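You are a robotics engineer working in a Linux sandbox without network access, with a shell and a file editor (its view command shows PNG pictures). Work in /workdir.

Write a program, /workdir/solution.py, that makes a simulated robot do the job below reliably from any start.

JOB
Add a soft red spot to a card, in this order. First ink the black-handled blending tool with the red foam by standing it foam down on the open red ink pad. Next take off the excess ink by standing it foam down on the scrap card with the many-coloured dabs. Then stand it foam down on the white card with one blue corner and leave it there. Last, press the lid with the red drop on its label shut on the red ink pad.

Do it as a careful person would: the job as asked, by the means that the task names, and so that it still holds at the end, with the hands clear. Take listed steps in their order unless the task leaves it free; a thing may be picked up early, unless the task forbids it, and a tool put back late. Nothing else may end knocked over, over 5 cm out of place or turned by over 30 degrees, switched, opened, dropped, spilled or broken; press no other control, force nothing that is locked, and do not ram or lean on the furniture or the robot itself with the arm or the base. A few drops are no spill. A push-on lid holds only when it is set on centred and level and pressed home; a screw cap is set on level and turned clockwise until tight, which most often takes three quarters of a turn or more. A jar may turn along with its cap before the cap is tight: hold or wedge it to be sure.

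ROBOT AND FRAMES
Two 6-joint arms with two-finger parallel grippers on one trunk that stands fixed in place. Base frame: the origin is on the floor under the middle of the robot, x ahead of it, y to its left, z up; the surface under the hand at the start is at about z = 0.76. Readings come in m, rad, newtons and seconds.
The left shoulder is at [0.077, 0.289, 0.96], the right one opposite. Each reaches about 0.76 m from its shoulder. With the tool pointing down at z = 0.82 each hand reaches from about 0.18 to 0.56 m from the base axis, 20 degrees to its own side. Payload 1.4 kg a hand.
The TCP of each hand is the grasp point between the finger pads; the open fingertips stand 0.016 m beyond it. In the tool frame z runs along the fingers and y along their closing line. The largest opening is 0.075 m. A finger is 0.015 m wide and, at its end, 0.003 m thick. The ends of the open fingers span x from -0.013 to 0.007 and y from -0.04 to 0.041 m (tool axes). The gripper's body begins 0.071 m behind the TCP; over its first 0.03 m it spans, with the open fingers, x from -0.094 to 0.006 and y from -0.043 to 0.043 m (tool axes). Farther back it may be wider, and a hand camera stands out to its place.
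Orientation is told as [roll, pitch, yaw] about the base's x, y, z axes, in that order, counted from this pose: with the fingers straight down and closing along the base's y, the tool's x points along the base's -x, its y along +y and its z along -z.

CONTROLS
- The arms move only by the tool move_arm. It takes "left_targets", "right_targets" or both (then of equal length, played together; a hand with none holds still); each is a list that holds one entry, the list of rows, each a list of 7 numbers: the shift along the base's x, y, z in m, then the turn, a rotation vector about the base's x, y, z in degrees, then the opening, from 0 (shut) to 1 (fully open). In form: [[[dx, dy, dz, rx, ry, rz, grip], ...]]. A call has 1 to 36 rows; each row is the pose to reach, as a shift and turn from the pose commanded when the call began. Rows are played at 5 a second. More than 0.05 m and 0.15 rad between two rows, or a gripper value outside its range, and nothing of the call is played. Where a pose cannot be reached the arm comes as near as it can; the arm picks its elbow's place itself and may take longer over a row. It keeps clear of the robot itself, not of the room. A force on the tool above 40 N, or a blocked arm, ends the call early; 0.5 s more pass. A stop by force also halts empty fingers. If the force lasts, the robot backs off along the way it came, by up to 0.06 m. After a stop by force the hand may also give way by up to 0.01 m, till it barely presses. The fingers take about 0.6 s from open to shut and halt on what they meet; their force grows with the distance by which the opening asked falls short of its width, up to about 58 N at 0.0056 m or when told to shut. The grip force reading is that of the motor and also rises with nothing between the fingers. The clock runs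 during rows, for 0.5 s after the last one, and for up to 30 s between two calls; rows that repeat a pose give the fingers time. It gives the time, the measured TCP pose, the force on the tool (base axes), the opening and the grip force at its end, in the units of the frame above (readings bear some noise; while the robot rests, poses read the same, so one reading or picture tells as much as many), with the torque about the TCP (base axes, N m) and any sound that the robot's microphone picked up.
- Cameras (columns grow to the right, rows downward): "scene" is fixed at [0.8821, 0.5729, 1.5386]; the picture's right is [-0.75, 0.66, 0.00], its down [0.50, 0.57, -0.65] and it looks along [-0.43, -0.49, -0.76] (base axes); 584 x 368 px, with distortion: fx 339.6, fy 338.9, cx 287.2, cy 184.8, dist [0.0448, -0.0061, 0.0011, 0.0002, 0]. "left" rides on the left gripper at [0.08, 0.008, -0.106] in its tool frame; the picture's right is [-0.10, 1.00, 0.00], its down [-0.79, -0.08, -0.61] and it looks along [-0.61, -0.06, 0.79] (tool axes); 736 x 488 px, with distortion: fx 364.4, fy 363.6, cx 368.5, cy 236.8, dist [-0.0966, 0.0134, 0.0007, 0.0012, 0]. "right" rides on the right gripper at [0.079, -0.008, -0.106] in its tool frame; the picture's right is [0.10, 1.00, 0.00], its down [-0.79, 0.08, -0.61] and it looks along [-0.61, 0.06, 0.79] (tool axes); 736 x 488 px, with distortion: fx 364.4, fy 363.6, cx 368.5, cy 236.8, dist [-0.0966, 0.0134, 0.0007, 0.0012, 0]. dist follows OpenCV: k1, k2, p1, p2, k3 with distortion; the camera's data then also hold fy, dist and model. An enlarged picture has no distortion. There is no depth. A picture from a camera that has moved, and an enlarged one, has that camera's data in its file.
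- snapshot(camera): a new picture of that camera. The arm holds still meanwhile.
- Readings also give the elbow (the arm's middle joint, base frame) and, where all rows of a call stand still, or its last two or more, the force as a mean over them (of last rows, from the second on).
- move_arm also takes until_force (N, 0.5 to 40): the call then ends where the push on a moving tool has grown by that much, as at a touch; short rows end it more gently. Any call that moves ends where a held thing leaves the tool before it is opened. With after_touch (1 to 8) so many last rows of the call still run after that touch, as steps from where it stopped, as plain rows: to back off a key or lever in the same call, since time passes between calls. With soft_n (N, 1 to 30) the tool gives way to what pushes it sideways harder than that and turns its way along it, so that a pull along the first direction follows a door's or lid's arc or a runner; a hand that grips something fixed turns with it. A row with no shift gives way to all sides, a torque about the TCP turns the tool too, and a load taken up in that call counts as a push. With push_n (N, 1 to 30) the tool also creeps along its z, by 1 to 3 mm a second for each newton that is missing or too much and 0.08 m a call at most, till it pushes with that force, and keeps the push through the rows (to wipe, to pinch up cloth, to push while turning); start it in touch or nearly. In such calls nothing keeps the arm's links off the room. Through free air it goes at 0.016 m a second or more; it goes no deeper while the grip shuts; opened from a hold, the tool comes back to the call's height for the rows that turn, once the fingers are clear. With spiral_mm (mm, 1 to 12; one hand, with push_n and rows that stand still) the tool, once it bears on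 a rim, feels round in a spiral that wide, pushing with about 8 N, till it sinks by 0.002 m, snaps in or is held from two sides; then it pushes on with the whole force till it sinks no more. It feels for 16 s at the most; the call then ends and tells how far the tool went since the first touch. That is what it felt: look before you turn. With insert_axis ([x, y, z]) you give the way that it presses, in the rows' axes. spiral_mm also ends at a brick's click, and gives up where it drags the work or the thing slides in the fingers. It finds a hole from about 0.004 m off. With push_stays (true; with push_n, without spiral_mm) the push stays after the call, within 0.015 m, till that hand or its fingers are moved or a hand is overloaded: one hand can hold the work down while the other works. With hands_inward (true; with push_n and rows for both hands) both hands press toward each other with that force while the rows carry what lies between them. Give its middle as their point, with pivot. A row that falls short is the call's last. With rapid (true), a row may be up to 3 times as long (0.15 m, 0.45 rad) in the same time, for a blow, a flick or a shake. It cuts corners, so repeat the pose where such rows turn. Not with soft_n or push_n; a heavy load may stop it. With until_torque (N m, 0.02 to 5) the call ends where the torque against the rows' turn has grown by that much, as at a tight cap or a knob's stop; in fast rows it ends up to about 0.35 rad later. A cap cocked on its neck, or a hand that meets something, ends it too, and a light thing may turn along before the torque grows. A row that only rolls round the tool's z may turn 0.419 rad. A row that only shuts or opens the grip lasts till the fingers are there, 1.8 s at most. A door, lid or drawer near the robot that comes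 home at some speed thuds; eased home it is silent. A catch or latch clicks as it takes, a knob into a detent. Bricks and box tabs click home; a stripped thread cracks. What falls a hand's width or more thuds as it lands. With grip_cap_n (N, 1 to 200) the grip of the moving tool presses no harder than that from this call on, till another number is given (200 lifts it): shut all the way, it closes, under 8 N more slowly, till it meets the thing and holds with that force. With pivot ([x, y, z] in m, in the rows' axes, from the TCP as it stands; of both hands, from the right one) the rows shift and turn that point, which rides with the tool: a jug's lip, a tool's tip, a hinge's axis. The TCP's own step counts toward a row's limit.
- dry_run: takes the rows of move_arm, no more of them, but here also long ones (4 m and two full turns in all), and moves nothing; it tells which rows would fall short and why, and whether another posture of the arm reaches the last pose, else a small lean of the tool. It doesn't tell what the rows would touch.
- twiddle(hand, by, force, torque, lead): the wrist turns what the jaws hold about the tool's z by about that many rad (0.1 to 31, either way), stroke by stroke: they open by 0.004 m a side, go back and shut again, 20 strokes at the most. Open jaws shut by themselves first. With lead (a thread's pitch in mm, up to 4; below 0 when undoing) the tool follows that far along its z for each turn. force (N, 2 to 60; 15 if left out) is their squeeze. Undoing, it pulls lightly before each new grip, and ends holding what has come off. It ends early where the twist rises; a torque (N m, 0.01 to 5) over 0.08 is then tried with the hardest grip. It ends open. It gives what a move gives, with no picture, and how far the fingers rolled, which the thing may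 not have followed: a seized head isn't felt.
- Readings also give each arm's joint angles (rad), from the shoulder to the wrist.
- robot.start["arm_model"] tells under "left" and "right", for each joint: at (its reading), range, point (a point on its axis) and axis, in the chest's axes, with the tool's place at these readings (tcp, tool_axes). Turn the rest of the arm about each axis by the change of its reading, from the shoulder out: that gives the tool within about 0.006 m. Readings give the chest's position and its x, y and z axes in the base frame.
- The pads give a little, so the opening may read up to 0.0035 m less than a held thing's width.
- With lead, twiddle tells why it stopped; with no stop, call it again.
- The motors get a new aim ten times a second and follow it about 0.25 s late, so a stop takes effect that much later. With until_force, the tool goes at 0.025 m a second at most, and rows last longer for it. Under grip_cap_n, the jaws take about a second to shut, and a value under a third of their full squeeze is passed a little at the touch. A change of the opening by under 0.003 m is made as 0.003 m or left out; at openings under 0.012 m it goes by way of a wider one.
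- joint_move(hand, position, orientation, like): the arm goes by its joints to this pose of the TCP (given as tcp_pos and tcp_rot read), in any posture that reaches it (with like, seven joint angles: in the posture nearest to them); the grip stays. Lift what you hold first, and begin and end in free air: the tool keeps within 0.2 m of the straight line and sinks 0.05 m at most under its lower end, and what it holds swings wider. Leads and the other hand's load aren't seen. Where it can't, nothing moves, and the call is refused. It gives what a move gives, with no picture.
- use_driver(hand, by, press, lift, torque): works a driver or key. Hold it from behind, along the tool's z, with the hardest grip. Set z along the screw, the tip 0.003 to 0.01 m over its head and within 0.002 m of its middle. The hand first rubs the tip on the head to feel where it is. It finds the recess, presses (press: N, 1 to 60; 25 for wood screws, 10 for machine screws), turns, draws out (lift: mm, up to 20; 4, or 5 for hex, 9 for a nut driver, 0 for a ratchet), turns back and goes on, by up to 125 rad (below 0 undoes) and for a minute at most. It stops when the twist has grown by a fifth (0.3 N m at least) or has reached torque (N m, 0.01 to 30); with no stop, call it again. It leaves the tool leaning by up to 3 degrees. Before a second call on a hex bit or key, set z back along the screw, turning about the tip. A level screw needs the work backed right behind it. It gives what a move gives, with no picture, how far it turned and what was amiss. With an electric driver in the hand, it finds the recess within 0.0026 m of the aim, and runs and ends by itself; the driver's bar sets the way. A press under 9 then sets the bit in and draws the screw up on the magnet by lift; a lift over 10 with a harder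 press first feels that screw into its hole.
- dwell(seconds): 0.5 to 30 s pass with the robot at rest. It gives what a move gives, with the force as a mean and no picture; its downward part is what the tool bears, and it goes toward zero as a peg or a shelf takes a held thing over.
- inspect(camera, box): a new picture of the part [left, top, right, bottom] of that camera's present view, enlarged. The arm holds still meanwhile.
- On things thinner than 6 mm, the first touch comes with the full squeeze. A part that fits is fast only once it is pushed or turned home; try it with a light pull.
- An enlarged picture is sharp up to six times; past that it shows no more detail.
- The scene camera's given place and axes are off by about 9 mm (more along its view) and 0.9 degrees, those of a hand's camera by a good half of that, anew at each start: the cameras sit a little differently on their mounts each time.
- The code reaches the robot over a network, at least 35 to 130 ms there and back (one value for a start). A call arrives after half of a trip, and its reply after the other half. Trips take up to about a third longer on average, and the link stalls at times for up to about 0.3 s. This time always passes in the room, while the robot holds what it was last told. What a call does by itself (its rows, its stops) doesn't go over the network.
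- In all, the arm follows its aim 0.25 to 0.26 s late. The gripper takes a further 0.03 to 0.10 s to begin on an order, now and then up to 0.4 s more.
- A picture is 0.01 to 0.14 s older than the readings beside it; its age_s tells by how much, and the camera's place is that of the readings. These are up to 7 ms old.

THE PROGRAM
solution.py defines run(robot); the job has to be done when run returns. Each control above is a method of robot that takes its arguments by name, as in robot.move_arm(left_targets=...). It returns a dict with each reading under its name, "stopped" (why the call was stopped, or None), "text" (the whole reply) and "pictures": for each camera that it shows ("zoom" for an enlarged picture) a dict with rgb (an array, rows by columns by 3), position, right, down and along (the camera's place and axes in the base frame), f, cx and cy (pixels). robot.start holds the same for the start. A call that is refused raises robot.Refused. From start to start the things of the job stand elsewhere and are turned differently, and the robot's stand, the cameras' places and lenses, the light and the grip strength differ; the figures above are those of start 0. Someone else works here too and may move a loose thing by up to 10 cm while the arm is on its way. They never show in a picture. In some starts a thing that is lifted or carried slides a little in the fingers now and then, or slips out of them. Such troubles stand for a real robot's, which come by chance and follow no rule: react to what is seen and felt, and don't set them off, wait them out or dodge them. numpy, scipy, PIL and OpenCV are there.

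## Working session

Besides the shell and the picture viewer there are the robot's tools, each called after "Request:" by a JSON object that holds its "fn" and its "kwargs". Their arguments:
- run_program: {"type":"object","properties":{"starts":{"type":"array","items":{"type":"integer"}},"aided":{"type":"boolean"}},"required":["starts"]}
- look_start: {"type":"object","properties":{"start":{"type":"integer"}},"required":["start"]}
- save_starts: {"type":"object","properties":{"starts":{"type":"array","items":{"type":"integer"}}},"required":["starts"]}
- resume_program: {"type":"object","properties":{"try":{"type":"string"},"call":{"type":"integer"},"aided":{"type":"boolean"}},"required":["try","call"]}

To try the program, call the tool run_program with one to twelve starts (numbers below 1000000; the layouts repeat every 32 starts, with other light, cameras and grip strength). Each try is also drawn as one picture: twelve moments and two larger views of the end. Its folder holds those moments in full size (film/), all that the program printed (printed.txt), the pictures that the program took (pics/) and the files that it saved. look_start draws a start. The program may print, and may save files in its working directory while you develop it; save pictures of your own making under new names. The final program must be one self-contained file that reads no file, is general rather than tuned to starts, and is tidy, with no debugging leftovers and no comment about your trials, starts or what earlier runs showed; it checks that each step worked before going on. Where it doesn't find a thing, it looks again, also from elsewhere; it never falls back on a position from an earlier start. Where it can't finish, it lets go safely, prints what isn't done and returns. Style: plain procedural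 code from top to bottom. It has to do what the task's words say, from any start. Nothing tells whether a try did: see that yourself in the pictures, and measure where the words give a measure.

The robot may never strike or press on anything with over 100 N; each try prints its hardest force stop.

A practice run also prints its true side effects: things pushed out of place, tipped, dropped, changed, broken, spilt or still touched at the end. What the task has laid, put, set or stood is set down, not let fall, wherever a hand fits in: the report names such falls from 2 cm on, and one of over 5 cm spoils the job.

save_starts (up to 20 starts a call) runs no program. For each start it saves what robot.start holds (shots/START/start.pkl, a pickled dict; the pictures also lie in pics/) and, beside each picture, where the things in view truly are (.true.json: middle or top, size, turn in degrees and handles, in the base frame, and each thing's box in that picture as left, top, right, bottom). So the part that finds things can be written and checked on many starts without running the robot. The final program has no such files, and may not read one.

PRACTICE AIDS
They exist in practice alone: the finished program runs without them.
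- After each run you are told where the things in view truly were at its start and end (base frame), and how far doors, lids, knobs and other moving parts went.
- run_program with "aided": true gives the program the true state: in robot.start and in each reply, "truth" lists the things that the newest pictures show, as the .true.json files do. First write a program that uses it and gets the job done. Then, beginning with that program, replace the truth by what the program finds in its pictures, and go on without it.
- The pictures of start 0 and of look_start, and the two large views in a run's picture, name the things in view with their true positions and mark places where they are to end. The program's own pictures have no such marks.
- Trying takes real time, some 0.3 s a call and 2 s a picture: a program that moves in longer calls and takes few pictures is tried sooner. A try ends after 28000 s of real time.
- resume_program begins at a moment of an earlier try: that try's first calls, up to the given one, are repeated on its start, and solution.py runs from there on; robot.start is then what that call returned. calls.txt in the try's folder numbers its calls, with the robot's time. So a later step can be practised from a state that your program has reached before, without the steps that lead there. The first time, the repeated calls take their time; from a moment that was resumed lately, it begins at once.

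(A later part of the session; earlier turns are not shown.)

```bash
cd /workdir && cat dev/debug.py dev/exp.py dev/mkx.sh dev/mk.sh dev/sum.sh dev/lg.sh dev/rl.py dev/offl.py dev/ed.py; diff dev/main.py dev/main_v2.py && echo same
```

```text
# ================================================================ development logging
import pickle as _pickle, sys as _sys, traceback as _tb
_TN = {TOOL: 'blending tool for red ink', PAD: 'red ink pad', LID: 'red ink pad lid',
       SCRAP: 'scrap card with trial dabs', CARD: 'white card with a blue corner'}
_LOG, _TXT, _S, _N, _TR = [], [], [None], [0], {}
np.set_printoptions(precision=1, suppress=True, linewidth=200)
_print = print


def _say(*a):
    _TXT.append('%3d ' % _N[0] + ' '.join(str(x) for x in a))


def print(*a):
    _say('>>', *a)
    if _LOUD: _print(*a)


class _Robot:
    def __init__(self, r):
        self.r, self.start, self.Refused = r, r.start, r.Refused

    def __getattr__(self, name):
        def call(**kw):
            d = getattr(self.r, name)(**kw)
            _N[0] += 1
            keep = dict(d)
            keep['pictures'] = {k: {a: b for a, b in p.items() if a != 'rgb'} for k, p in d.get('pictures', {}).items()}
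            _LOG.append((_N[0], name, kw, keep))
            for t in d.get('truth') or []:
                _TR[t['name']] = t
            f, chain = _sys._getframe(1), []
            while f and f.f_code.co_name not in ('run', '_run') and len(chain) < 6:
                chain.append(f.f_code.co_name); f = f.f_back
            who = '/'.join(c for c in chain[::-1] if c not in ('play', 'take_shot') and c[0] not in '<_')
            if 'right_tcp_pos' in d and _S[0] is not None:
                s = _S[0]; read = tcp_pose(d['right_tcp_pos'], d['right_tcp_rot'])
                h = corrected(read, joint_effects(s, d['right_joint angles'], read) @ s.errors)
                rows = (kw.get('right_targets') or [[[0] * 7]])[0]
                _say('%-28s t%.0f' % (who, d['time_s']), 'tip', (apply(h, (0, 0, TIP_Z)) - (0, 0, TABLE_Z)) * 1000, 'd', np.array(rows[-1][:3]) * 1000,
                     'F', np.round(d['right_ft_force']), 'gap %.1f %.0fN' % (d['right_finger_gap'] * 1000, d['right_grip_force']),
                     {k: v for k, v in kw.items() if 'targets' not in k} or '', d['stopped'] or '',
                     *['%s=%s' % (k, v) for k, v in d.items() if 'sound' in k or 'short' in k or 'heard' in k])
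            elif name != 'dry_run':
                _say(who, name)
            return d
        return call


_fit = fit_outline
def fit_outline(s, view, name, guess, free, doubt):
    sight = _fit(s, view, name, guess, free, doubt)
    _LOG.append((_N[0], 'fit', name, dict(guess=inv(camera(s, view.shot)) @ guess, pose=sight and sight.pose, gap=view.shot.gap, doubt=doubt,
                                          mount=s.mount, camera=camera(s, view.shot), grasp=s.grasp, held=s.held)))
    if sight is None:
        _say('     no fit', name, (guess[:3, 3] - (0, 0, TABLE_Z)) * 1000)
    else:
        P = camera(s, view.shot) @ sight.pose; t = _TR.get(_TN[name])
        _say('     %-17s' % name, (P[:3, 3] - (0, 0, TABLE_Z)) * 1000, 'yaw %.1f tilt %.1f shown %.2f match %.2f' % (np.degrees(yaw_of(P)), tilt_of(P), sight.shown, sight.match),
             'inhand %s' % ((s.mount @ sight.pose)[:3, 3] * 1000) if s.held == name else '',
             '| true %s %s' % (np.round((np.array(t['centre']) - (0, 0, TABLE_Z)) * 1000), 'y%s t%s' % (t.get('yaw'), t.get('tilt'))) if t else '')
    return sight


_start_state = start_state
def start_state(robot):
    _S[0] = _start_state(robot)
    return _S[0]


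_LOUD = False
_run = run
def run(robot):
    try:
        _run(_Robot(robot))
    except BaseException:
        _say(_tb.format_exc()); _print(_tb.format_exc()[-400:])
    finally:
        open('log.txt', 'w').write('\n'.join(_TXT) + '\n')
        _pickle.dump(({k: v for k, v in robot.start.items() if k != 'pictures'}, _LOG), open('log.pkl', 'wb'))

def run(robot):
    s = start_state(robot)
    park_left(robot)
    move(s, hand_at(*LOOKOUTS[0]), 0.04)
    sh = apply(s.chest, s.arm_model["point"][0])
    print(sh)
    import re
    for b in (0, -25, 35):
      for z in (0.005, 0.05):
        for lean in (-20, -10, 0, 10, 20, 30, 40):
            rs = np.arange(0.10, 0.62, 0.015)
            order = np.r_[rs[rs > 0.33], rs[rs <= 0.33][::-1]]
            goals = [hand_at((sh[0] + r * np.cos(np.radians(b)), sh[1] + r * np.sin(np.radians(b)), TABLE_Z + z), b, lean) for r in order]
            rows = rows_to(s, goals, 1.0, 3)
            t = robot.dry_run(right_targets=[rows])["text"]
            m = re.search(r"row ([0-9, ]+) \(", t)
            bad = [int(k) - 1 for k in m.group(1).split(",")] if m else []
            ok = [order[i] for i in range(len(order)) if i not in bad]
            print(b, z, lean, len(rows), "%.3f %.3f" % (min(ok), max(ok)) if ok else None, t[:60] if not m else "")
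#!/bin/sh
cd /workdir; cat dev/main.py dev/exp.py dev/debug.py > solution.py; python3 -c "import solution"
#!/bin/sh
cd /workdir; cat dev/main.py dev/debug.py > solution.py; python3 -c "import solution"
#!/bin/sh
# dev/sum.sh RUNNO : prints and stops of each start of a run
for d in /workdir/runs/$1_start*; do echo "== $(basename $d) calls $(tail -n1 $d/log.txt | awk '{print $1}') nofit $(grep -c 'no fit' $d/log.txt)"; grep -A14 'Traceback' $d/log.txt; grep '>>\|stopped\|heard' $d/log.txt | sed 's/   */ /g; s/; the commanded.*//; s/stand_tool_on\///; s/shut_pad\///; s/{.push_n.: \([0-9]*\).*}/push\1/' | cut -c1-200; done
#!/bin/sh
# dev/lg.sh RUN from to : compact log
awk -v a=${2:-0} -v b=${3:-9999} '$1>=a && $1<=b || $1!~/^[0-9]+$/' /workdir/runs/$1/log.txt | grep -v 'snapshot$' | sed 's/stand_tool_on\///; s/shut_pad\///; s/\/move//; s/   */ /g; s/\[ /[/g; s/shown/sh/; s/match/m/; s/red blending //; s/red ink //; s/red //; s/; the commanded.*//' | cut -c1-190
import sys,glob,pickle; sys.path.insert(0,'/workdir/dev')
import main as M; from main import *
from PIL import Image
np.set_printoptions(precision=1,suppress=True,linewidth=200)
def load(run):
    "gives start, log, {call: picture}"
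    d=glob.glob(f'/workdir/runs/{run}')[0]; st,L=pickle.load(open(d+'/log.pkl','rb'))
    fs=[f for f in sorted(glob.glob(d+'/pics/*_right.png'),key=lambda f:int(f.split('/')[-1].split('_')[0])) if '/000_' not in f]
    P={}
    for (n,k,kw,r),f in zip([l for l in L if l[1]=='snapshot'],fs):
        P[n]=dict(r['pictures']['right'],file=f)
    return st,L,P
def pic(P,n):
    p=dict(P[n]); p['rgb']=np.array(Image.open(p['file']).convert('RGB')); return p
def view_of(P,n,f):
    shot=SimpleNamespace(picture=pic(P,n),gap=f['gap'])
    return make_view(SimpleNamespace(mount=f['mount']),shot)
def sheet(ims,cols=3):
    ims=ims+[np.zeros_like(ims[0])]*(-len(ims)%cols)
    cv2.imwrite('/tmp/m.png',np.vstack([np.hstack(ims[i:i+cols]) for i in range(0,len(ims),cols)])[...,::-1])
def draw(L,P,n,size=(640,424),gamma=0.7,box=None,fits=True):
    p=pic(P,n); im=(255*(p['rgb']/255.)**gamma).astype(np.uint8)
    x0,y0,x1,y1=box or (0,0,736,488); z=size[0]/(x1-x0)
    im=cv2.warpAffine(im,np.array([[z,0,-z*x0],[0,z,-z*y0]]),size,flags=cv2.INTER_CUBIC)
    for m,k,name,f in L:
        if m==n and k=='fit' and fits:
            v=view_of(P,n,f); pose=f['pose'] if f['pose'] is not None else f['guess']
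            for layer,pts,rt in OUTLINES[name]:
                _,u,_=outline(p,pose,pts,rt)
                for a,ok in zip(u,pixel_values(v.free,u)):
                    if np.abs(a).max()<3000: cv2.circle(im,tuple(np.round((a-(x0,y0))*z).astype(int).tolist()),1,((0,255,0) if f['pose'] is not None else (255,0,255)) if ok else (90,90,255),-1)
    cv2.putText(im,str(n),(4,16),0,0.5,(255,255,0)); return im
if __name__=='__main__':
    st,L,P=load(sys.argv[1]); a=sys.argv[2:]
    box=None; fits=True
    if a[0]=='raw': fits=False; a=a[1:]
    if ',' in a[0]: box=tuple(map(int,a[0].split(','))); a=a[1:]
    sheet([draw(L,P,int(n),box=box,fits=fits) for n in a],3 if len(a)>4 else 2)
import sys,pickle,time,json; sys.path.insert(0,'dev')
import main as M; from main import *
np.set_printoptions(precision=1,suppress=True,linewidth=200)
TN={TOOL:'blending tool for red ink',PAD:'red ink pad',LID:'red ink pad lid',SCRAP:'scrap card with trial dabs',CARD:'white card with a blue corner'}
for st in map(int,sys.argv[1:]):
    L=pickle.load(open(f'runs/005_start{st}/log.pkl','rb')); R,_,O=pickle.load(open(f'runs/005_start{st}/true.pkl','rb'))
    th={t['name']:t for _,d,_,_ in L for t in d.get('truth',[])}
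    s=start_state(SimpleNamespace(start=L[0][1])); shots=[]
    for i,(t,d,_,_) in enumerate(L):
        if 'right' in d['pictures'] and t not in('start','grip'):
            take_readings(s,L[i-1][1]); s.robot.snapshot=lambda camera:d; shots.append(take_shot(s))
    print('start',st,calibrate_mount(s,shots[:4]),(s.mount-s.told_mount)[:3,3]*1000)
    for i,(sh,r) in enumerate(zip(shots,R)):
        t0=time.time(); v=make_view(s,sh); o='%-6s'%r['tag']
        for n in (SCRAP,CARD,PAD,LID,TOOL):
            if see(s,v,n,doubt=4 if i<4 else 1):
                P=where(s,n); Pt=r['T']@s.seen[n].pose; c=th[TN[n]]['centre']
                o+=' |%s %.2f %.2f e%3.0f%3.0f%3.0f z%3.0f t%.1f'%(n[4:7],s.seen[n].shown,s.seen[n].match,*((Pt[:3,3]-[c[0],c[1],.76])*1000),(P[2,3]-.76)*1000,tilt_of(P))
            else: o+=' |'+' '*36
        if i<16 or i>24: print(o,'%.1fs'%(time.time()-t0))
    print(np.degrees(s.errors[:6]),s.errors[6:9]*1000,np.degrees(s.errors[9:]))
"helpers to edit main.py"
P='/workdir/dev/main.py'; T=[open(P).read()]
def between(a,b,new):
    t=T[0]; i=t.index(a); j=t.index(b,i) if b else len(t); T[0]=t[:i]+new+t[j:]
def rep(a,b):
    assert T[0].count(a)==1,(T[0].count(a),a); T[0]=T[0].replace(a,b)
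def save(): open(P,'w').write(T[0])
7d6
< from contextlib import suppress
30c29
< LEANS = {TOOL: (20, 25, 15, 10, 5, 30, 0, 35, -5, 40, -10), LID: (0, 10, 20, -10, 30, -20)}
---
> LEANS = {TOOL: (20, 25, 15, 30, 10, 35, 5, 0, 40), LID: (0, 10, 20, 30, -10)}
39,47d37
< class Mishap(Exception):
<     """A step didn't work."""
< 
< 
< def check(condition, otherwise):
<     if not condition:
<         raise Mishap(otherwise)
< 
< 
130c120
<     TOOL: [("yellowness", ring(0.01525, 0.009, 0.0253), (0, 0.0092)),
---
>     TOOL: [("light", ring(0.01525, 0.009, 0.0253), (0, 0.0092)),
140,144c130,131
< # The colours by which each thing is known, and where they lie on it. The faint ones may be lost
< # in glare or shade, so they only decide between things that are otherwise alike.
< FAINT = ("near red", "near blue")
< TEAL_DAB = ring(0.005, 0, count=4) + (0.05, -0.037, 0)
< SHEET_COLOURS = [("paper", np.vstack([[(-0.03, 0, 0)], border(0.05, 0.038, 0), border(0.065, 0.049, 0)])),
---
> # The colours by which each thing is known, and where they lie on it.
> SHEET_COLOURS = [("paper", np.vstack([[(0.03, 0, 0)], border(0.05, 0.038, 0), border(0.065, 0.049, 0)])),
153,157c140,144
<           ("plain", border(0.036, 0.022, 0.014)), ("no red", border(0.013, 0.014, 0.014) - (0.015, 0, 0)),
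<           ("dark", border(0.044, 0.03, 0.012))],
<     SCRAP: SHEET_COLOURS + [("teal", TEAL_DAB)],
<     CARD: SHEET_COLOURS + [("no teal", TEAL_DAB), ("no teal", -TEAL_DAB),
<                            ("near blue", np.array([(0.065, -0.049, 0)]))],
---
>           ("plain", border(0.038, 0.024, 0.014)), ("dark", border(0.044, 0.03, 0.012))],
>     SCRAP: SHEET_COLOURS + [("dab", np.array([(0.05, -0.036, 0), (0.035, 0, 0), (0.046, 0.028, 0), (0.04, 0.01, 0)])),
>                             ("no dab", border(0.02, 0.038, 0) - (0.035, 0, 0))],
>     CARD: SHEET_COLOURS + [("near blue", np.array([(0.065, -0.049, 0)])),
>                            ("no dab", border(0.05, 0.038, 0))],
185d171
<     s.snapped = s.snapped or "snap" in str(reply.get("heard"))
211d196
<     """Play rows on the right arm. False if they were stopped; a mishap if the load is lost."""
213,217d197
<     if s.held and (s.gap < HELD_GAP[s.held][0] or "left the tool" in str(s.reply["stopped"])):
<         lost, s.held = s.held, None
<         s.seen[lost] = SimpleNamespace(shot=SimpleNamespace(read=s.read, effects=s.effects),
<                                        pose=inv(s.mount) @ s.grasp)
<         raise Mishap(f"the {lost} slipped out of the fingers")
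336,343c316,322
<     table_r, table_g, _ = np.median(rgb[free & (r > 1.08 * g) & (r < 1.7 * g) & (g > b)], axis=0)
<     red, dark = (r > 1.8 * g) & (r > 0.6 * table_r), top < 0.6 * table_r
<     paper, teal = top > min(1.6 * table_r, 225), (r < 0.75 * g) & (g > table_r) & (b < 1.25 * g)
<     layers = {"light": r, "shade": -r, "redness": r - g, "yellowness": r + g - 2 * b, "peak": top,
<               "red": red, "no red": ~red, "dark": dark, "no dark": ~dark, "plain": ~dark & ~red,
<               "paper": paper, "no paper": ~paper, "teal": teal, "no teal": ~teal,
<               "wood": (g > 1.15 * table_g) & (b < 0.86 * g), "near red": grown((r > 1.6 * g) & ~dark, 8),
<               "near blue": grown(paper & (b > 1.06 * r), 8)}
---
>     table_r, table_g, _ = np.median(rgb[:len(rgb) // 2], axis=(0, 1))
>     red, dark, paper = (r > 1.8 * g) & (r > 0.6 * table_r), top < 0.6 * table_r, top > 1.6 * table_r
>     dab = paper & (rgb.min(2) < 0.68 * top)
>     layers = {"light": r, "shade": -r, "redness": r - g, "peak": top, "red": red, "dark": dark,
>               "no dark": ~dark, "plain": ~dark & ~red, "paper": paper, "no paper": ~paper,
>               "dab": dab, "no dab": ~dab, "wood": (g > 1.15 * table_g) & (b < 0.86 * g),
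>               "near red": grown((r > 1.6 * g) & ~dark, 8), "near blue": grown(paper & (b > 1.06 * r), 8)}
364,366c343
<     reds = np.array([shot.picture["rgb"][..., 0] for shot in shots], np.float32)
<     table = np.median(reds[:, :picture["rgb"].shape[0] // 2])
<     still = cv2.GaussianBlur(np.minimum(reds.max(0), table), (0, 0), 0.7)      # dark only on the hand
---
>     still = np.median([cv2.GaussianBlur(shot.picture["rgb"][..., 0], (0, 0), 0.7) for shot in shots], axis=0)
370c347
<         threshold = 0.4 * np.percentile(window[-30:], 20) + 0.6 * table
---
>         threshold = (np.percentile(window[-30:], 20) + np.median(window[:30])) / 2 + 3
376c353
<     if np.abs(fit.fun).max() > 5 or norm(fit.x) > 0.03:
---
>     if np.abs(fit.fun).max() > 3 or norm(fit.x) > 0.03:
405,406c382,383
< def search(s, view, name, rest, around, reach):
<     """The few poses, shifts and yaws of rest, at which the thing's colours match best near a place."""
---
> def search(s, view, name, rest, around):
>     """The pose, a shift and yaw of rest, at which the thing's colours match best near a place."""
408,409c385
<     groups = [(view.layers[colour] & view.free, apply(rest, points), 0 if colour in FAINT else 0.5)
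<               for colour, points in COLOURS[name]]
---
>     groups = [(view.layers[colour] & view.free, apply(rest, points)) for colour, points in COLOURS[name]]
411c387
<     grid = np.mgrid[0.1:0.8:0.0035, -0.8:0.16:0.0035, 0:1].reshape(3, -1).T
---
>     grid = np.mgrid[0.1:0.8:0.0035, -0.8:0.3:0.0035, 0:1].reshape(3, -1).T
413c389
<         grid = grid[norm((grid - around)[:, :2], axis=1) < reach]
---
>         grid = grid[norm((grid - around)[:, :2], axis=1) < 0.16]
416,417c392,394
<     found = []
<     for yaw in np.radians(np.arange(0, 1 if name == TOOL and tilt_of(rest) < 45 else 360, 10)):
---
>     best, best_score = None, 0
>     upright_tool = name == TOOL and tilt_of(rest) < 45
>     for yaw in np.radians(np.arange(0, 1 if upright_tool else 360, 10)):
420c397
<         for layer, points, least in groups:
---
>         for layer, points in groups:
423,430c400,404
<             places, scores = places[share >= least], (scores + (share if least else share / 4))[share >= least]
<         found += [(score, place, turn) for score, place in zip(scores, places)]
<     poses = []
<     for _, place, turn in sorted(found, key=lambda entry: -entry[0]):
<         pose = frame(place) @ turn @ rest
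<         if len(poses) < 3 and all(norm(pose[:3, 3] - better[:3, 3]) > 0.03 for better in poses):
<             poses.append(pose)
<     return poses
---
>             places, scores = places[share >= 0.5], (scores + share)[share >= 0.5]
>         if len(scores) and scores.max() > best_score:
>             best_score = scores.max()
>             best = frame(places[scores.argmax()]) @ turn @ rest
>     return best
509,518d482
< def has_colours(view, sight, free):
<     """Whether a sighted thing has its colours, as far as they show."""
<     for colour, points in COLOURS[sight.name]:
<         pixels = project(view.picture, apply(sight.pose, points))
<         shown = pixel_values(view.layers[colour], pixels)[pixel_values(free, pixels)]
<         if colour not in FAINT and len(shown) > 3 and shown.mean() < 0.25:
<             return False
<     return True
< 
< 
531,533c495,498
< def guesses(s, view, name, reach):
<     """Poses at which to expect a thing: where it was last seen, then where its colours show."""
<     around = None
---
> def see(s, view, name, doubt=1):
>     """Look for a thing in a view: where it was last seen, then round about."""
>     free = free_of(s, view, [other for other in BODIES if other != name and other in s.seen])
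>     sight, around = None, None
536,537c501
<         around = last[:3, 3]
<         yield last, False
---
>         sight, around = fit_outline(s, view, name, last, free, doubt), last[:3, 3]
539,554c503,512
<         for guess in search(s, view, name, frame((0, 0, TABLE_Z + height)), around, reach):
<             yield guess, name in s.handled
< 
< 
< def see(s, view, name, doubt=1, reach=0.16):
<     """Look for a thing in a view, within reach of where it was last seen. True if it shows."""
<     free = free_of(s, view, [other for other in BODIES if other != name and other in s.seen])
<     for guess, strayed in guesses(s, view, name, reach):
<         sight = fit_outline(s, view, name, guess, free, 4 if strayed else doubt)
<         if sight and (name == TOOL or has_colours(view, sight, free)):
<             s.seen[name] = sight
<             if name != TOOL and name not in s.handled and sight.shown > 0.75:
<                 s.sights.append(sight)
<                 calibrate_arm(s)
<             return True
<     return False
---
>         guess = None if sight else search(s, view, name, frame((0, 0, TABLE_Z + height)), around)
>         if guess is not None:
>             sight = fit_outline(s, view, name, guess, free, 4 if name in s.handled else doubt)
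>     if sight is None:
>         return False
>     s.seen[name] = sight
>     if name != TOOL and name not in s.handled and sight.shown > 0.75:
>         s.sights.append(sight)
>         calibrate_arm(s)
>     return True
581c539
<     raise Mishap("not found: " + ", ".join(name for name in OUTLINES if name not in s.seen))
---
>     raise RuntimeError("not found: " + ", ".join(name for name in OUTLINES if name not in s.seen))
588c546
<                         origin=None, handled=set(), snapped=False)
---
>                         handled=set())
608c566
<     """Look for a thing from the lookouts: first near its last place, then anywhere."""
---
>     """Look for a thing from above, beginning at the lookout that best shows its last place."""
613d570
<     rise(s)
615c572
<     for count, lookout in enumerate(sorted((hand_at(*lookout) for lookout in LOOKOUTS), key=off_centre)):
---
>     for lookout in sorted((hand_at(*lookout) for lookout in LOOKOUTS), key=off_centre):
617c574
<         if see(s, take_view(s), name, reach=0.16 if count < 2 else 1):
---
>         if see(s, take_view(s), name):
619,626c576
<     raise Mishap("not found: " + name)
< 
< 
< def locate(s, *names):
<     """Find things anew: from where the hand is, or else from the lookouts."""
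<     view = take_view(s)
<     for name in [name for name in names if not see(s, view, name)]:
<         find(s, name)
---
>     raise RuntimeError("not found: " + name)
657c607
<     """A lean of the hand with which the arm reaches both the thing and its seat, with room to spare."""
---
>     """A lean of the hand with which the arm reaches both the thing and its seat on the target."""
659,664c609,613
<     for spare in (0.025, 0.012, 0.004):
<         margins = [(spare / 2, 0, 0.04), (spare / 2, 0, 0), (-spare, 0, -spare / 2), (-spare, 0, 0.04)]
<         for lean in LEANS[name]:
<             if reachable(s, [shifted(grip_on(s, name, pose, lean), by) for pose in poses for by in margins]):
<                 return lean
<     raise Mishap(f"the arm can't take the {name} to the {target}")
---
>     for lean in LEANS[name]:
>         if reachable(s, [shifted(grip_on(s, name, pose, lean), (0.008, 0, up))
>                          for pose in poses for up in (0.04, 0)]):
>             return lean
>     raise RuntimeError(f"the arm can't take the {name} to the {target}")
667,671c616,618
< def look_at_load(s):
<     """Take a view, and make sure that it shows the load in the hand."""
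<     view = take_view(s)
<     check(see_held(s, view), f"the {s.held} isn't held properly")
<     return view
---
> def holds(s, view):
>     low, high = HELD_GAP[s.held]
>     return low < s.gap < high and see_held(s, view)
678,679c625,626
<         check(travel(s, goal_for(before)) and settle(s, goal_for(before)), "the hand is blocked")
<         check(see(s, take_view(s), name), f"the {name} is gone")
---
>         if not (travel(s, goal_for(before)) and settle(s, goal_for(before)) and see(s, take_view(s), name)):
>             return False
681,682c628,629
<             return
<     raise Mishap(f"the {name} doesn't stay in place")
---
>             return True
>     return False
685,686c632,634
< def pick(s, name, lean):
<     """Go down to a thing, looking again on the way, and grip it."""
---
> def pick(s, name, target):
>     """Go down to a thing, looking again on the way, and grip it. False if it isn't in the hand."""
>     lean = choose_lean(s, name, target)
688c636,637
<     hover(s, name, lambda pose: shifted(grip_on(s, name, pose, lean), (0, 0, 0.1)))
---
>     if not hover(s, name, lambda pose: shifted(grip_on(s, name, pose, lean), (0, 0, 0.1))):
>         return False
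691,693c640,643
<         check(lower(s, shifted(grip_on(s, name, before, lean), (0, 0, up)), stride), "the hand is blocked")
<         check(see(s, take_view(s), name) and miss(where(s, name), before)[0] < 0.008, f"the {name} has moved")
<     s.handled.add(name)
---
>         if not lower(s, shifted(grip_on(s, name, before, lean), (0, 0, up)), stride):
>             return False
>         if not see(s, take_view(s), name) or miss(where(s, name), before)[0] > 0.008:
>             return False
695,706c645,647
<     check(HELD_GAP[name][0] < s.gap < HELD_GAP[name][1], f"the fingers missed the {name}")
<     s.held, s.origin, s.grasp = name, where(s, name), inv(hand(s)) @ where(s, name)
<     look_at_load(s)
< 
< 
< def carry_to(s, goal):
<     check(settle(s, goal), "the load is blocked")
<     check(miss(hand(s), goal)[0] < 0.02, "the arm doesn't reach")
< 
< 
< def carry_over(s, pose):
<     carry_to(s, holding_at(s, pose, CARRY_Z))
---
>     s.held, s.grasp = name, inv(hand(s)) @ where(s, name)
>     s.handled.add(name)
>     return holds(s, take_view(s))
710c651
<     """Carry the load to spots by the target until the target shows."""
---
>     """Carry the load to spots by the target until the target shows. False if it doesn't."""
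720,729c661,668
<         check(move(s, goal, 0.018), "the load is blocked")
<         if see(s, look_at_load(s), target):
<             return
<     raise Mishap(f"the {target} is gone")
< 
< 
< def set_down(s, seat):
<     """Lower the load straight onto a seat, until it bears on it lightly."""
<     lower(s, holding_at(s, seat, seat[2, 3] + 0.004), 0.01)
<     push(s, 2)
---
>         if not move(s, goal, 0.018):
>             return False
>         view = take_view(s)
>         if not holds(s, view):
>             return False
>         if see(s, view, target):
>             return True
>     return False
732c671
< def hook_lid(s, seat):
---
> def lower_lid(s, seat):
737,742c676,679
<     tilted = level @ frame(turn=(-0.13 * y, 0.095 * x, 0))
<     hooked, line = shifted(tilted, (0, 0, 0.006) - 0.003 * outward) @ inv(s.grasp), outward + (0, 0, 1)
<     carry_to(s, shifted(hooked, 0.03 * line))
<     lower(s, hooked, 0.005, line)
<     move(s, shifted(level, (0, 0, -0.003) - 0.005 * outward) @ inv(s.grasp), 0.003)
<     push(s, 2)
---
>     hooked = shifted(level, (0, 0, 0.0075) - 0.003 * outward) @ frame(turn=(-0.1 * y, 0.072 * x, 0)) @ inv(s.grasp)
>     line = outward + (0, 0, 1)
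>     if settle(s, shifted(hooked, 0.028 * line)) and lower(s, hooked, 0.005, line):
>         move(s, shifted(level, (0, 0, 0.002) - 0.006 * outward) @ inv(s.grasp), 0.003)
745,750c682,692
< def let_go(s):
<     """Open the fingers, if they are shut on something, and lift the hand clear."""
<     s.held = None
<     if s.opening == 0:
<         set_grip(s, FULL_GAP if s.gap > HELD_GAP[TOOL][1] else OPEN_GAP[TOOL])
<     rise(s)
---
> def set_on(s, target):
>     """Lift the load, carry it low to the target and set it on its seat. It stays in the hand."""
>     name = s.held
>     if not (settle(s, holding_at(s, where(s, name), CARRY_Z)) and holds(s, take_view(s)) and glance_at(s, target)):
>         return False
>     seat = seat_on(s, name, target)
>     if name == LID:
>         lower_lid(s, seat)
>     elif settle(s, holding_at(s, seat, CARRY_Z)) and holds(s, take_view(s)):
>         lower(s, holding_at(s, seat, seat[2, 3] + 0.004), 0.01)
>     return push(s, 2) and holds(s, take_view(s)) and miss(where(s, name), seat)[0] < 0.02
753,784c695,700
< def put_back(s):
<     """Set the load, if there is one, down where it was taken from, and let go."""
<     with suppress(Mishap):
<         if s.held:
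<             carry_over(s, where(s, s.held))
<             carry_over(s, s.origin)
<             set_down(s, s.origin)
<             look_at_load(s)
<     let_go(s)
< 
< 
< def transfer(s, name, target):
<     """Take the tool or the lid to the target, set it on and let go. False if that went amiss."""
<     try:
<         pick(s, name, choose_lean(s, name, target))
<         carry_over(s, s.origin)
<         glance_at(s, target)
<         seat = seat_on(s, name, target)
<         if name == LID:
<             hook_lid(s, seat)
<         else:
<             carry_over(s, seat)
<             look_at_load(s)
<             set_down(s, seat)
<         see_held(s, take_view(s))
<         check(miss(hand(s) @ s.grasp, seat)[0] < 0.02, f"the {name} doesn't get down onto the {target}")
<     except Mishap as mishap:
<         print(f"Trying again: {mishap}.")
<         put_back(s)
<         return False
<     let_go(s)
<     return True
---
> def let_go(s):
>     """Open the fingers and lift the hand clear."""
>     if s.held:
>         set_grip(s, OPEN_GAP[s.held])
>         s.held = None
>     rise(s)
788,790c704,705
<     """Press the middle of the lid with the fingertips, harder and harder until it snaps."""
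<     lid = where(s, LID)
<     touch = hand_at(lid[:3, 3] + (0, 0, 0.014), heading(s, LID, lid), choose_lean(s, LID, PAD))
---
>     """Press the middle of the lid with the fingertips. True if it snaps shut."""
>     lean = np.degrees(np.arcsin(hand(s)[2, 0])) * -1
792,795c707,712
<     if lower(s, shifted(touch, (0, 0, 0.03)), 0.03) and lower(s, shifted(touch, (0, 0, 0.004)), 0.01):
<         for force in (15, 24, 32):
<             if not push(s, force) or s.snapped:
<                 break
---
>     lid = where(s, LID)
>     touch = hand_at(lid[:3, 3] + (0, 0, 0.014), heading(s, LID, lid), lean)
>     lower(s, shifted(touch, (0, 0, 0.03)), 0.03)
>     lower(s, shifted(touch, (0, 0, 0.004)), 0.01)
>     push(s, 30)
>     snapped = "snap" in str(s.reply.get("heard"))
798a716
>     return snapped
803a722,724
>     view = take_view(s)
>     if not (see(s, view, TOOL) and see(s, view, target)):
>         return False
809,813d729
< def lid_is_seated(s):
<     lid = inv(seat_on(s, LID, PAD)) @ where(s, LID)
<     return tilt_of(lid) < 2.4 and all(np.abs(lid[:3, 3]) < (0.03, 0.03, 0.004))
< 
< 
816,817c732,733
<         placed = transfer(s, TOOL, target)
<         locate(s, TOOL, target)
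---
>         placed = pick(s, TOOL, target) and set_on(s, target)
>         let_go(s)
820c736,739
<     raise Mishap("the tool doesn't stand on the " + target)
---
>         print("again")
>         find(s, target)
>         find(s, TOOL)
>     raise RuntimeError("the tool doesn't stand on the " + target)
824d742
<     find(s, PAD)
826,831c744,747
<         transfer(s, LID, PAD)
<         locate(s, LID)
<         if lid_is_seated(s):
<             press_lid(s)
<             locate(s, LID)
<         if s.snapped:
---
>         find(s, PAD)
>         placed = pick(s, LID, PAD) and set_on(s, PAD)
>         let_go(s)
>         if placed and see(s, take_view(s), LID) and press_lid(s):
833c749,751
<     raise Mishap("the lid doesn't snap shut")
---
>         print("again")
>         find(s, LID)
>     raise RuntimeError("the lid isn't shut")
838,854c756,760
<     to_do = ["ink the tool", "blot it on the scrap card", "stand it on the white card", "shut the ink pad"]
<     try:
<         park_left(robot)
<         survey(s)
<         for target in (PAD, SCRAP, CARD):
<             stand_tool_on(s, target)
<             to_do.pop(0)
<         shut_pad(s)
<         to_do = ["leave the tool standing on the white card"]
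<         find(s, TOOL)
<         locate(s, CARD)
<         if not tool_stands_on(s, CARD):
<             stand_tool_on(s, CARD)
<         print("Done: the tool is inked and blotted and stands on the white card; the pad is shut.")
<     except (Mishap, robot.Refused) as why:
<         put_back(s)
<         print(f"Not done: {'; '.join(to_do)} ({why}).")
---
>     park_left(robot)
>     survey(s)
>     for target in (PAD, SCRAP, CARD):
>         stand_tool_on(s, target)
>     shut_pad(s)
```

```bash
cd /workdir && export OMP_NUM_THREADS=1 && cp dev/main.py dev/main_v3.py && sh dev/mk.sh
```

```text
(no output)
```

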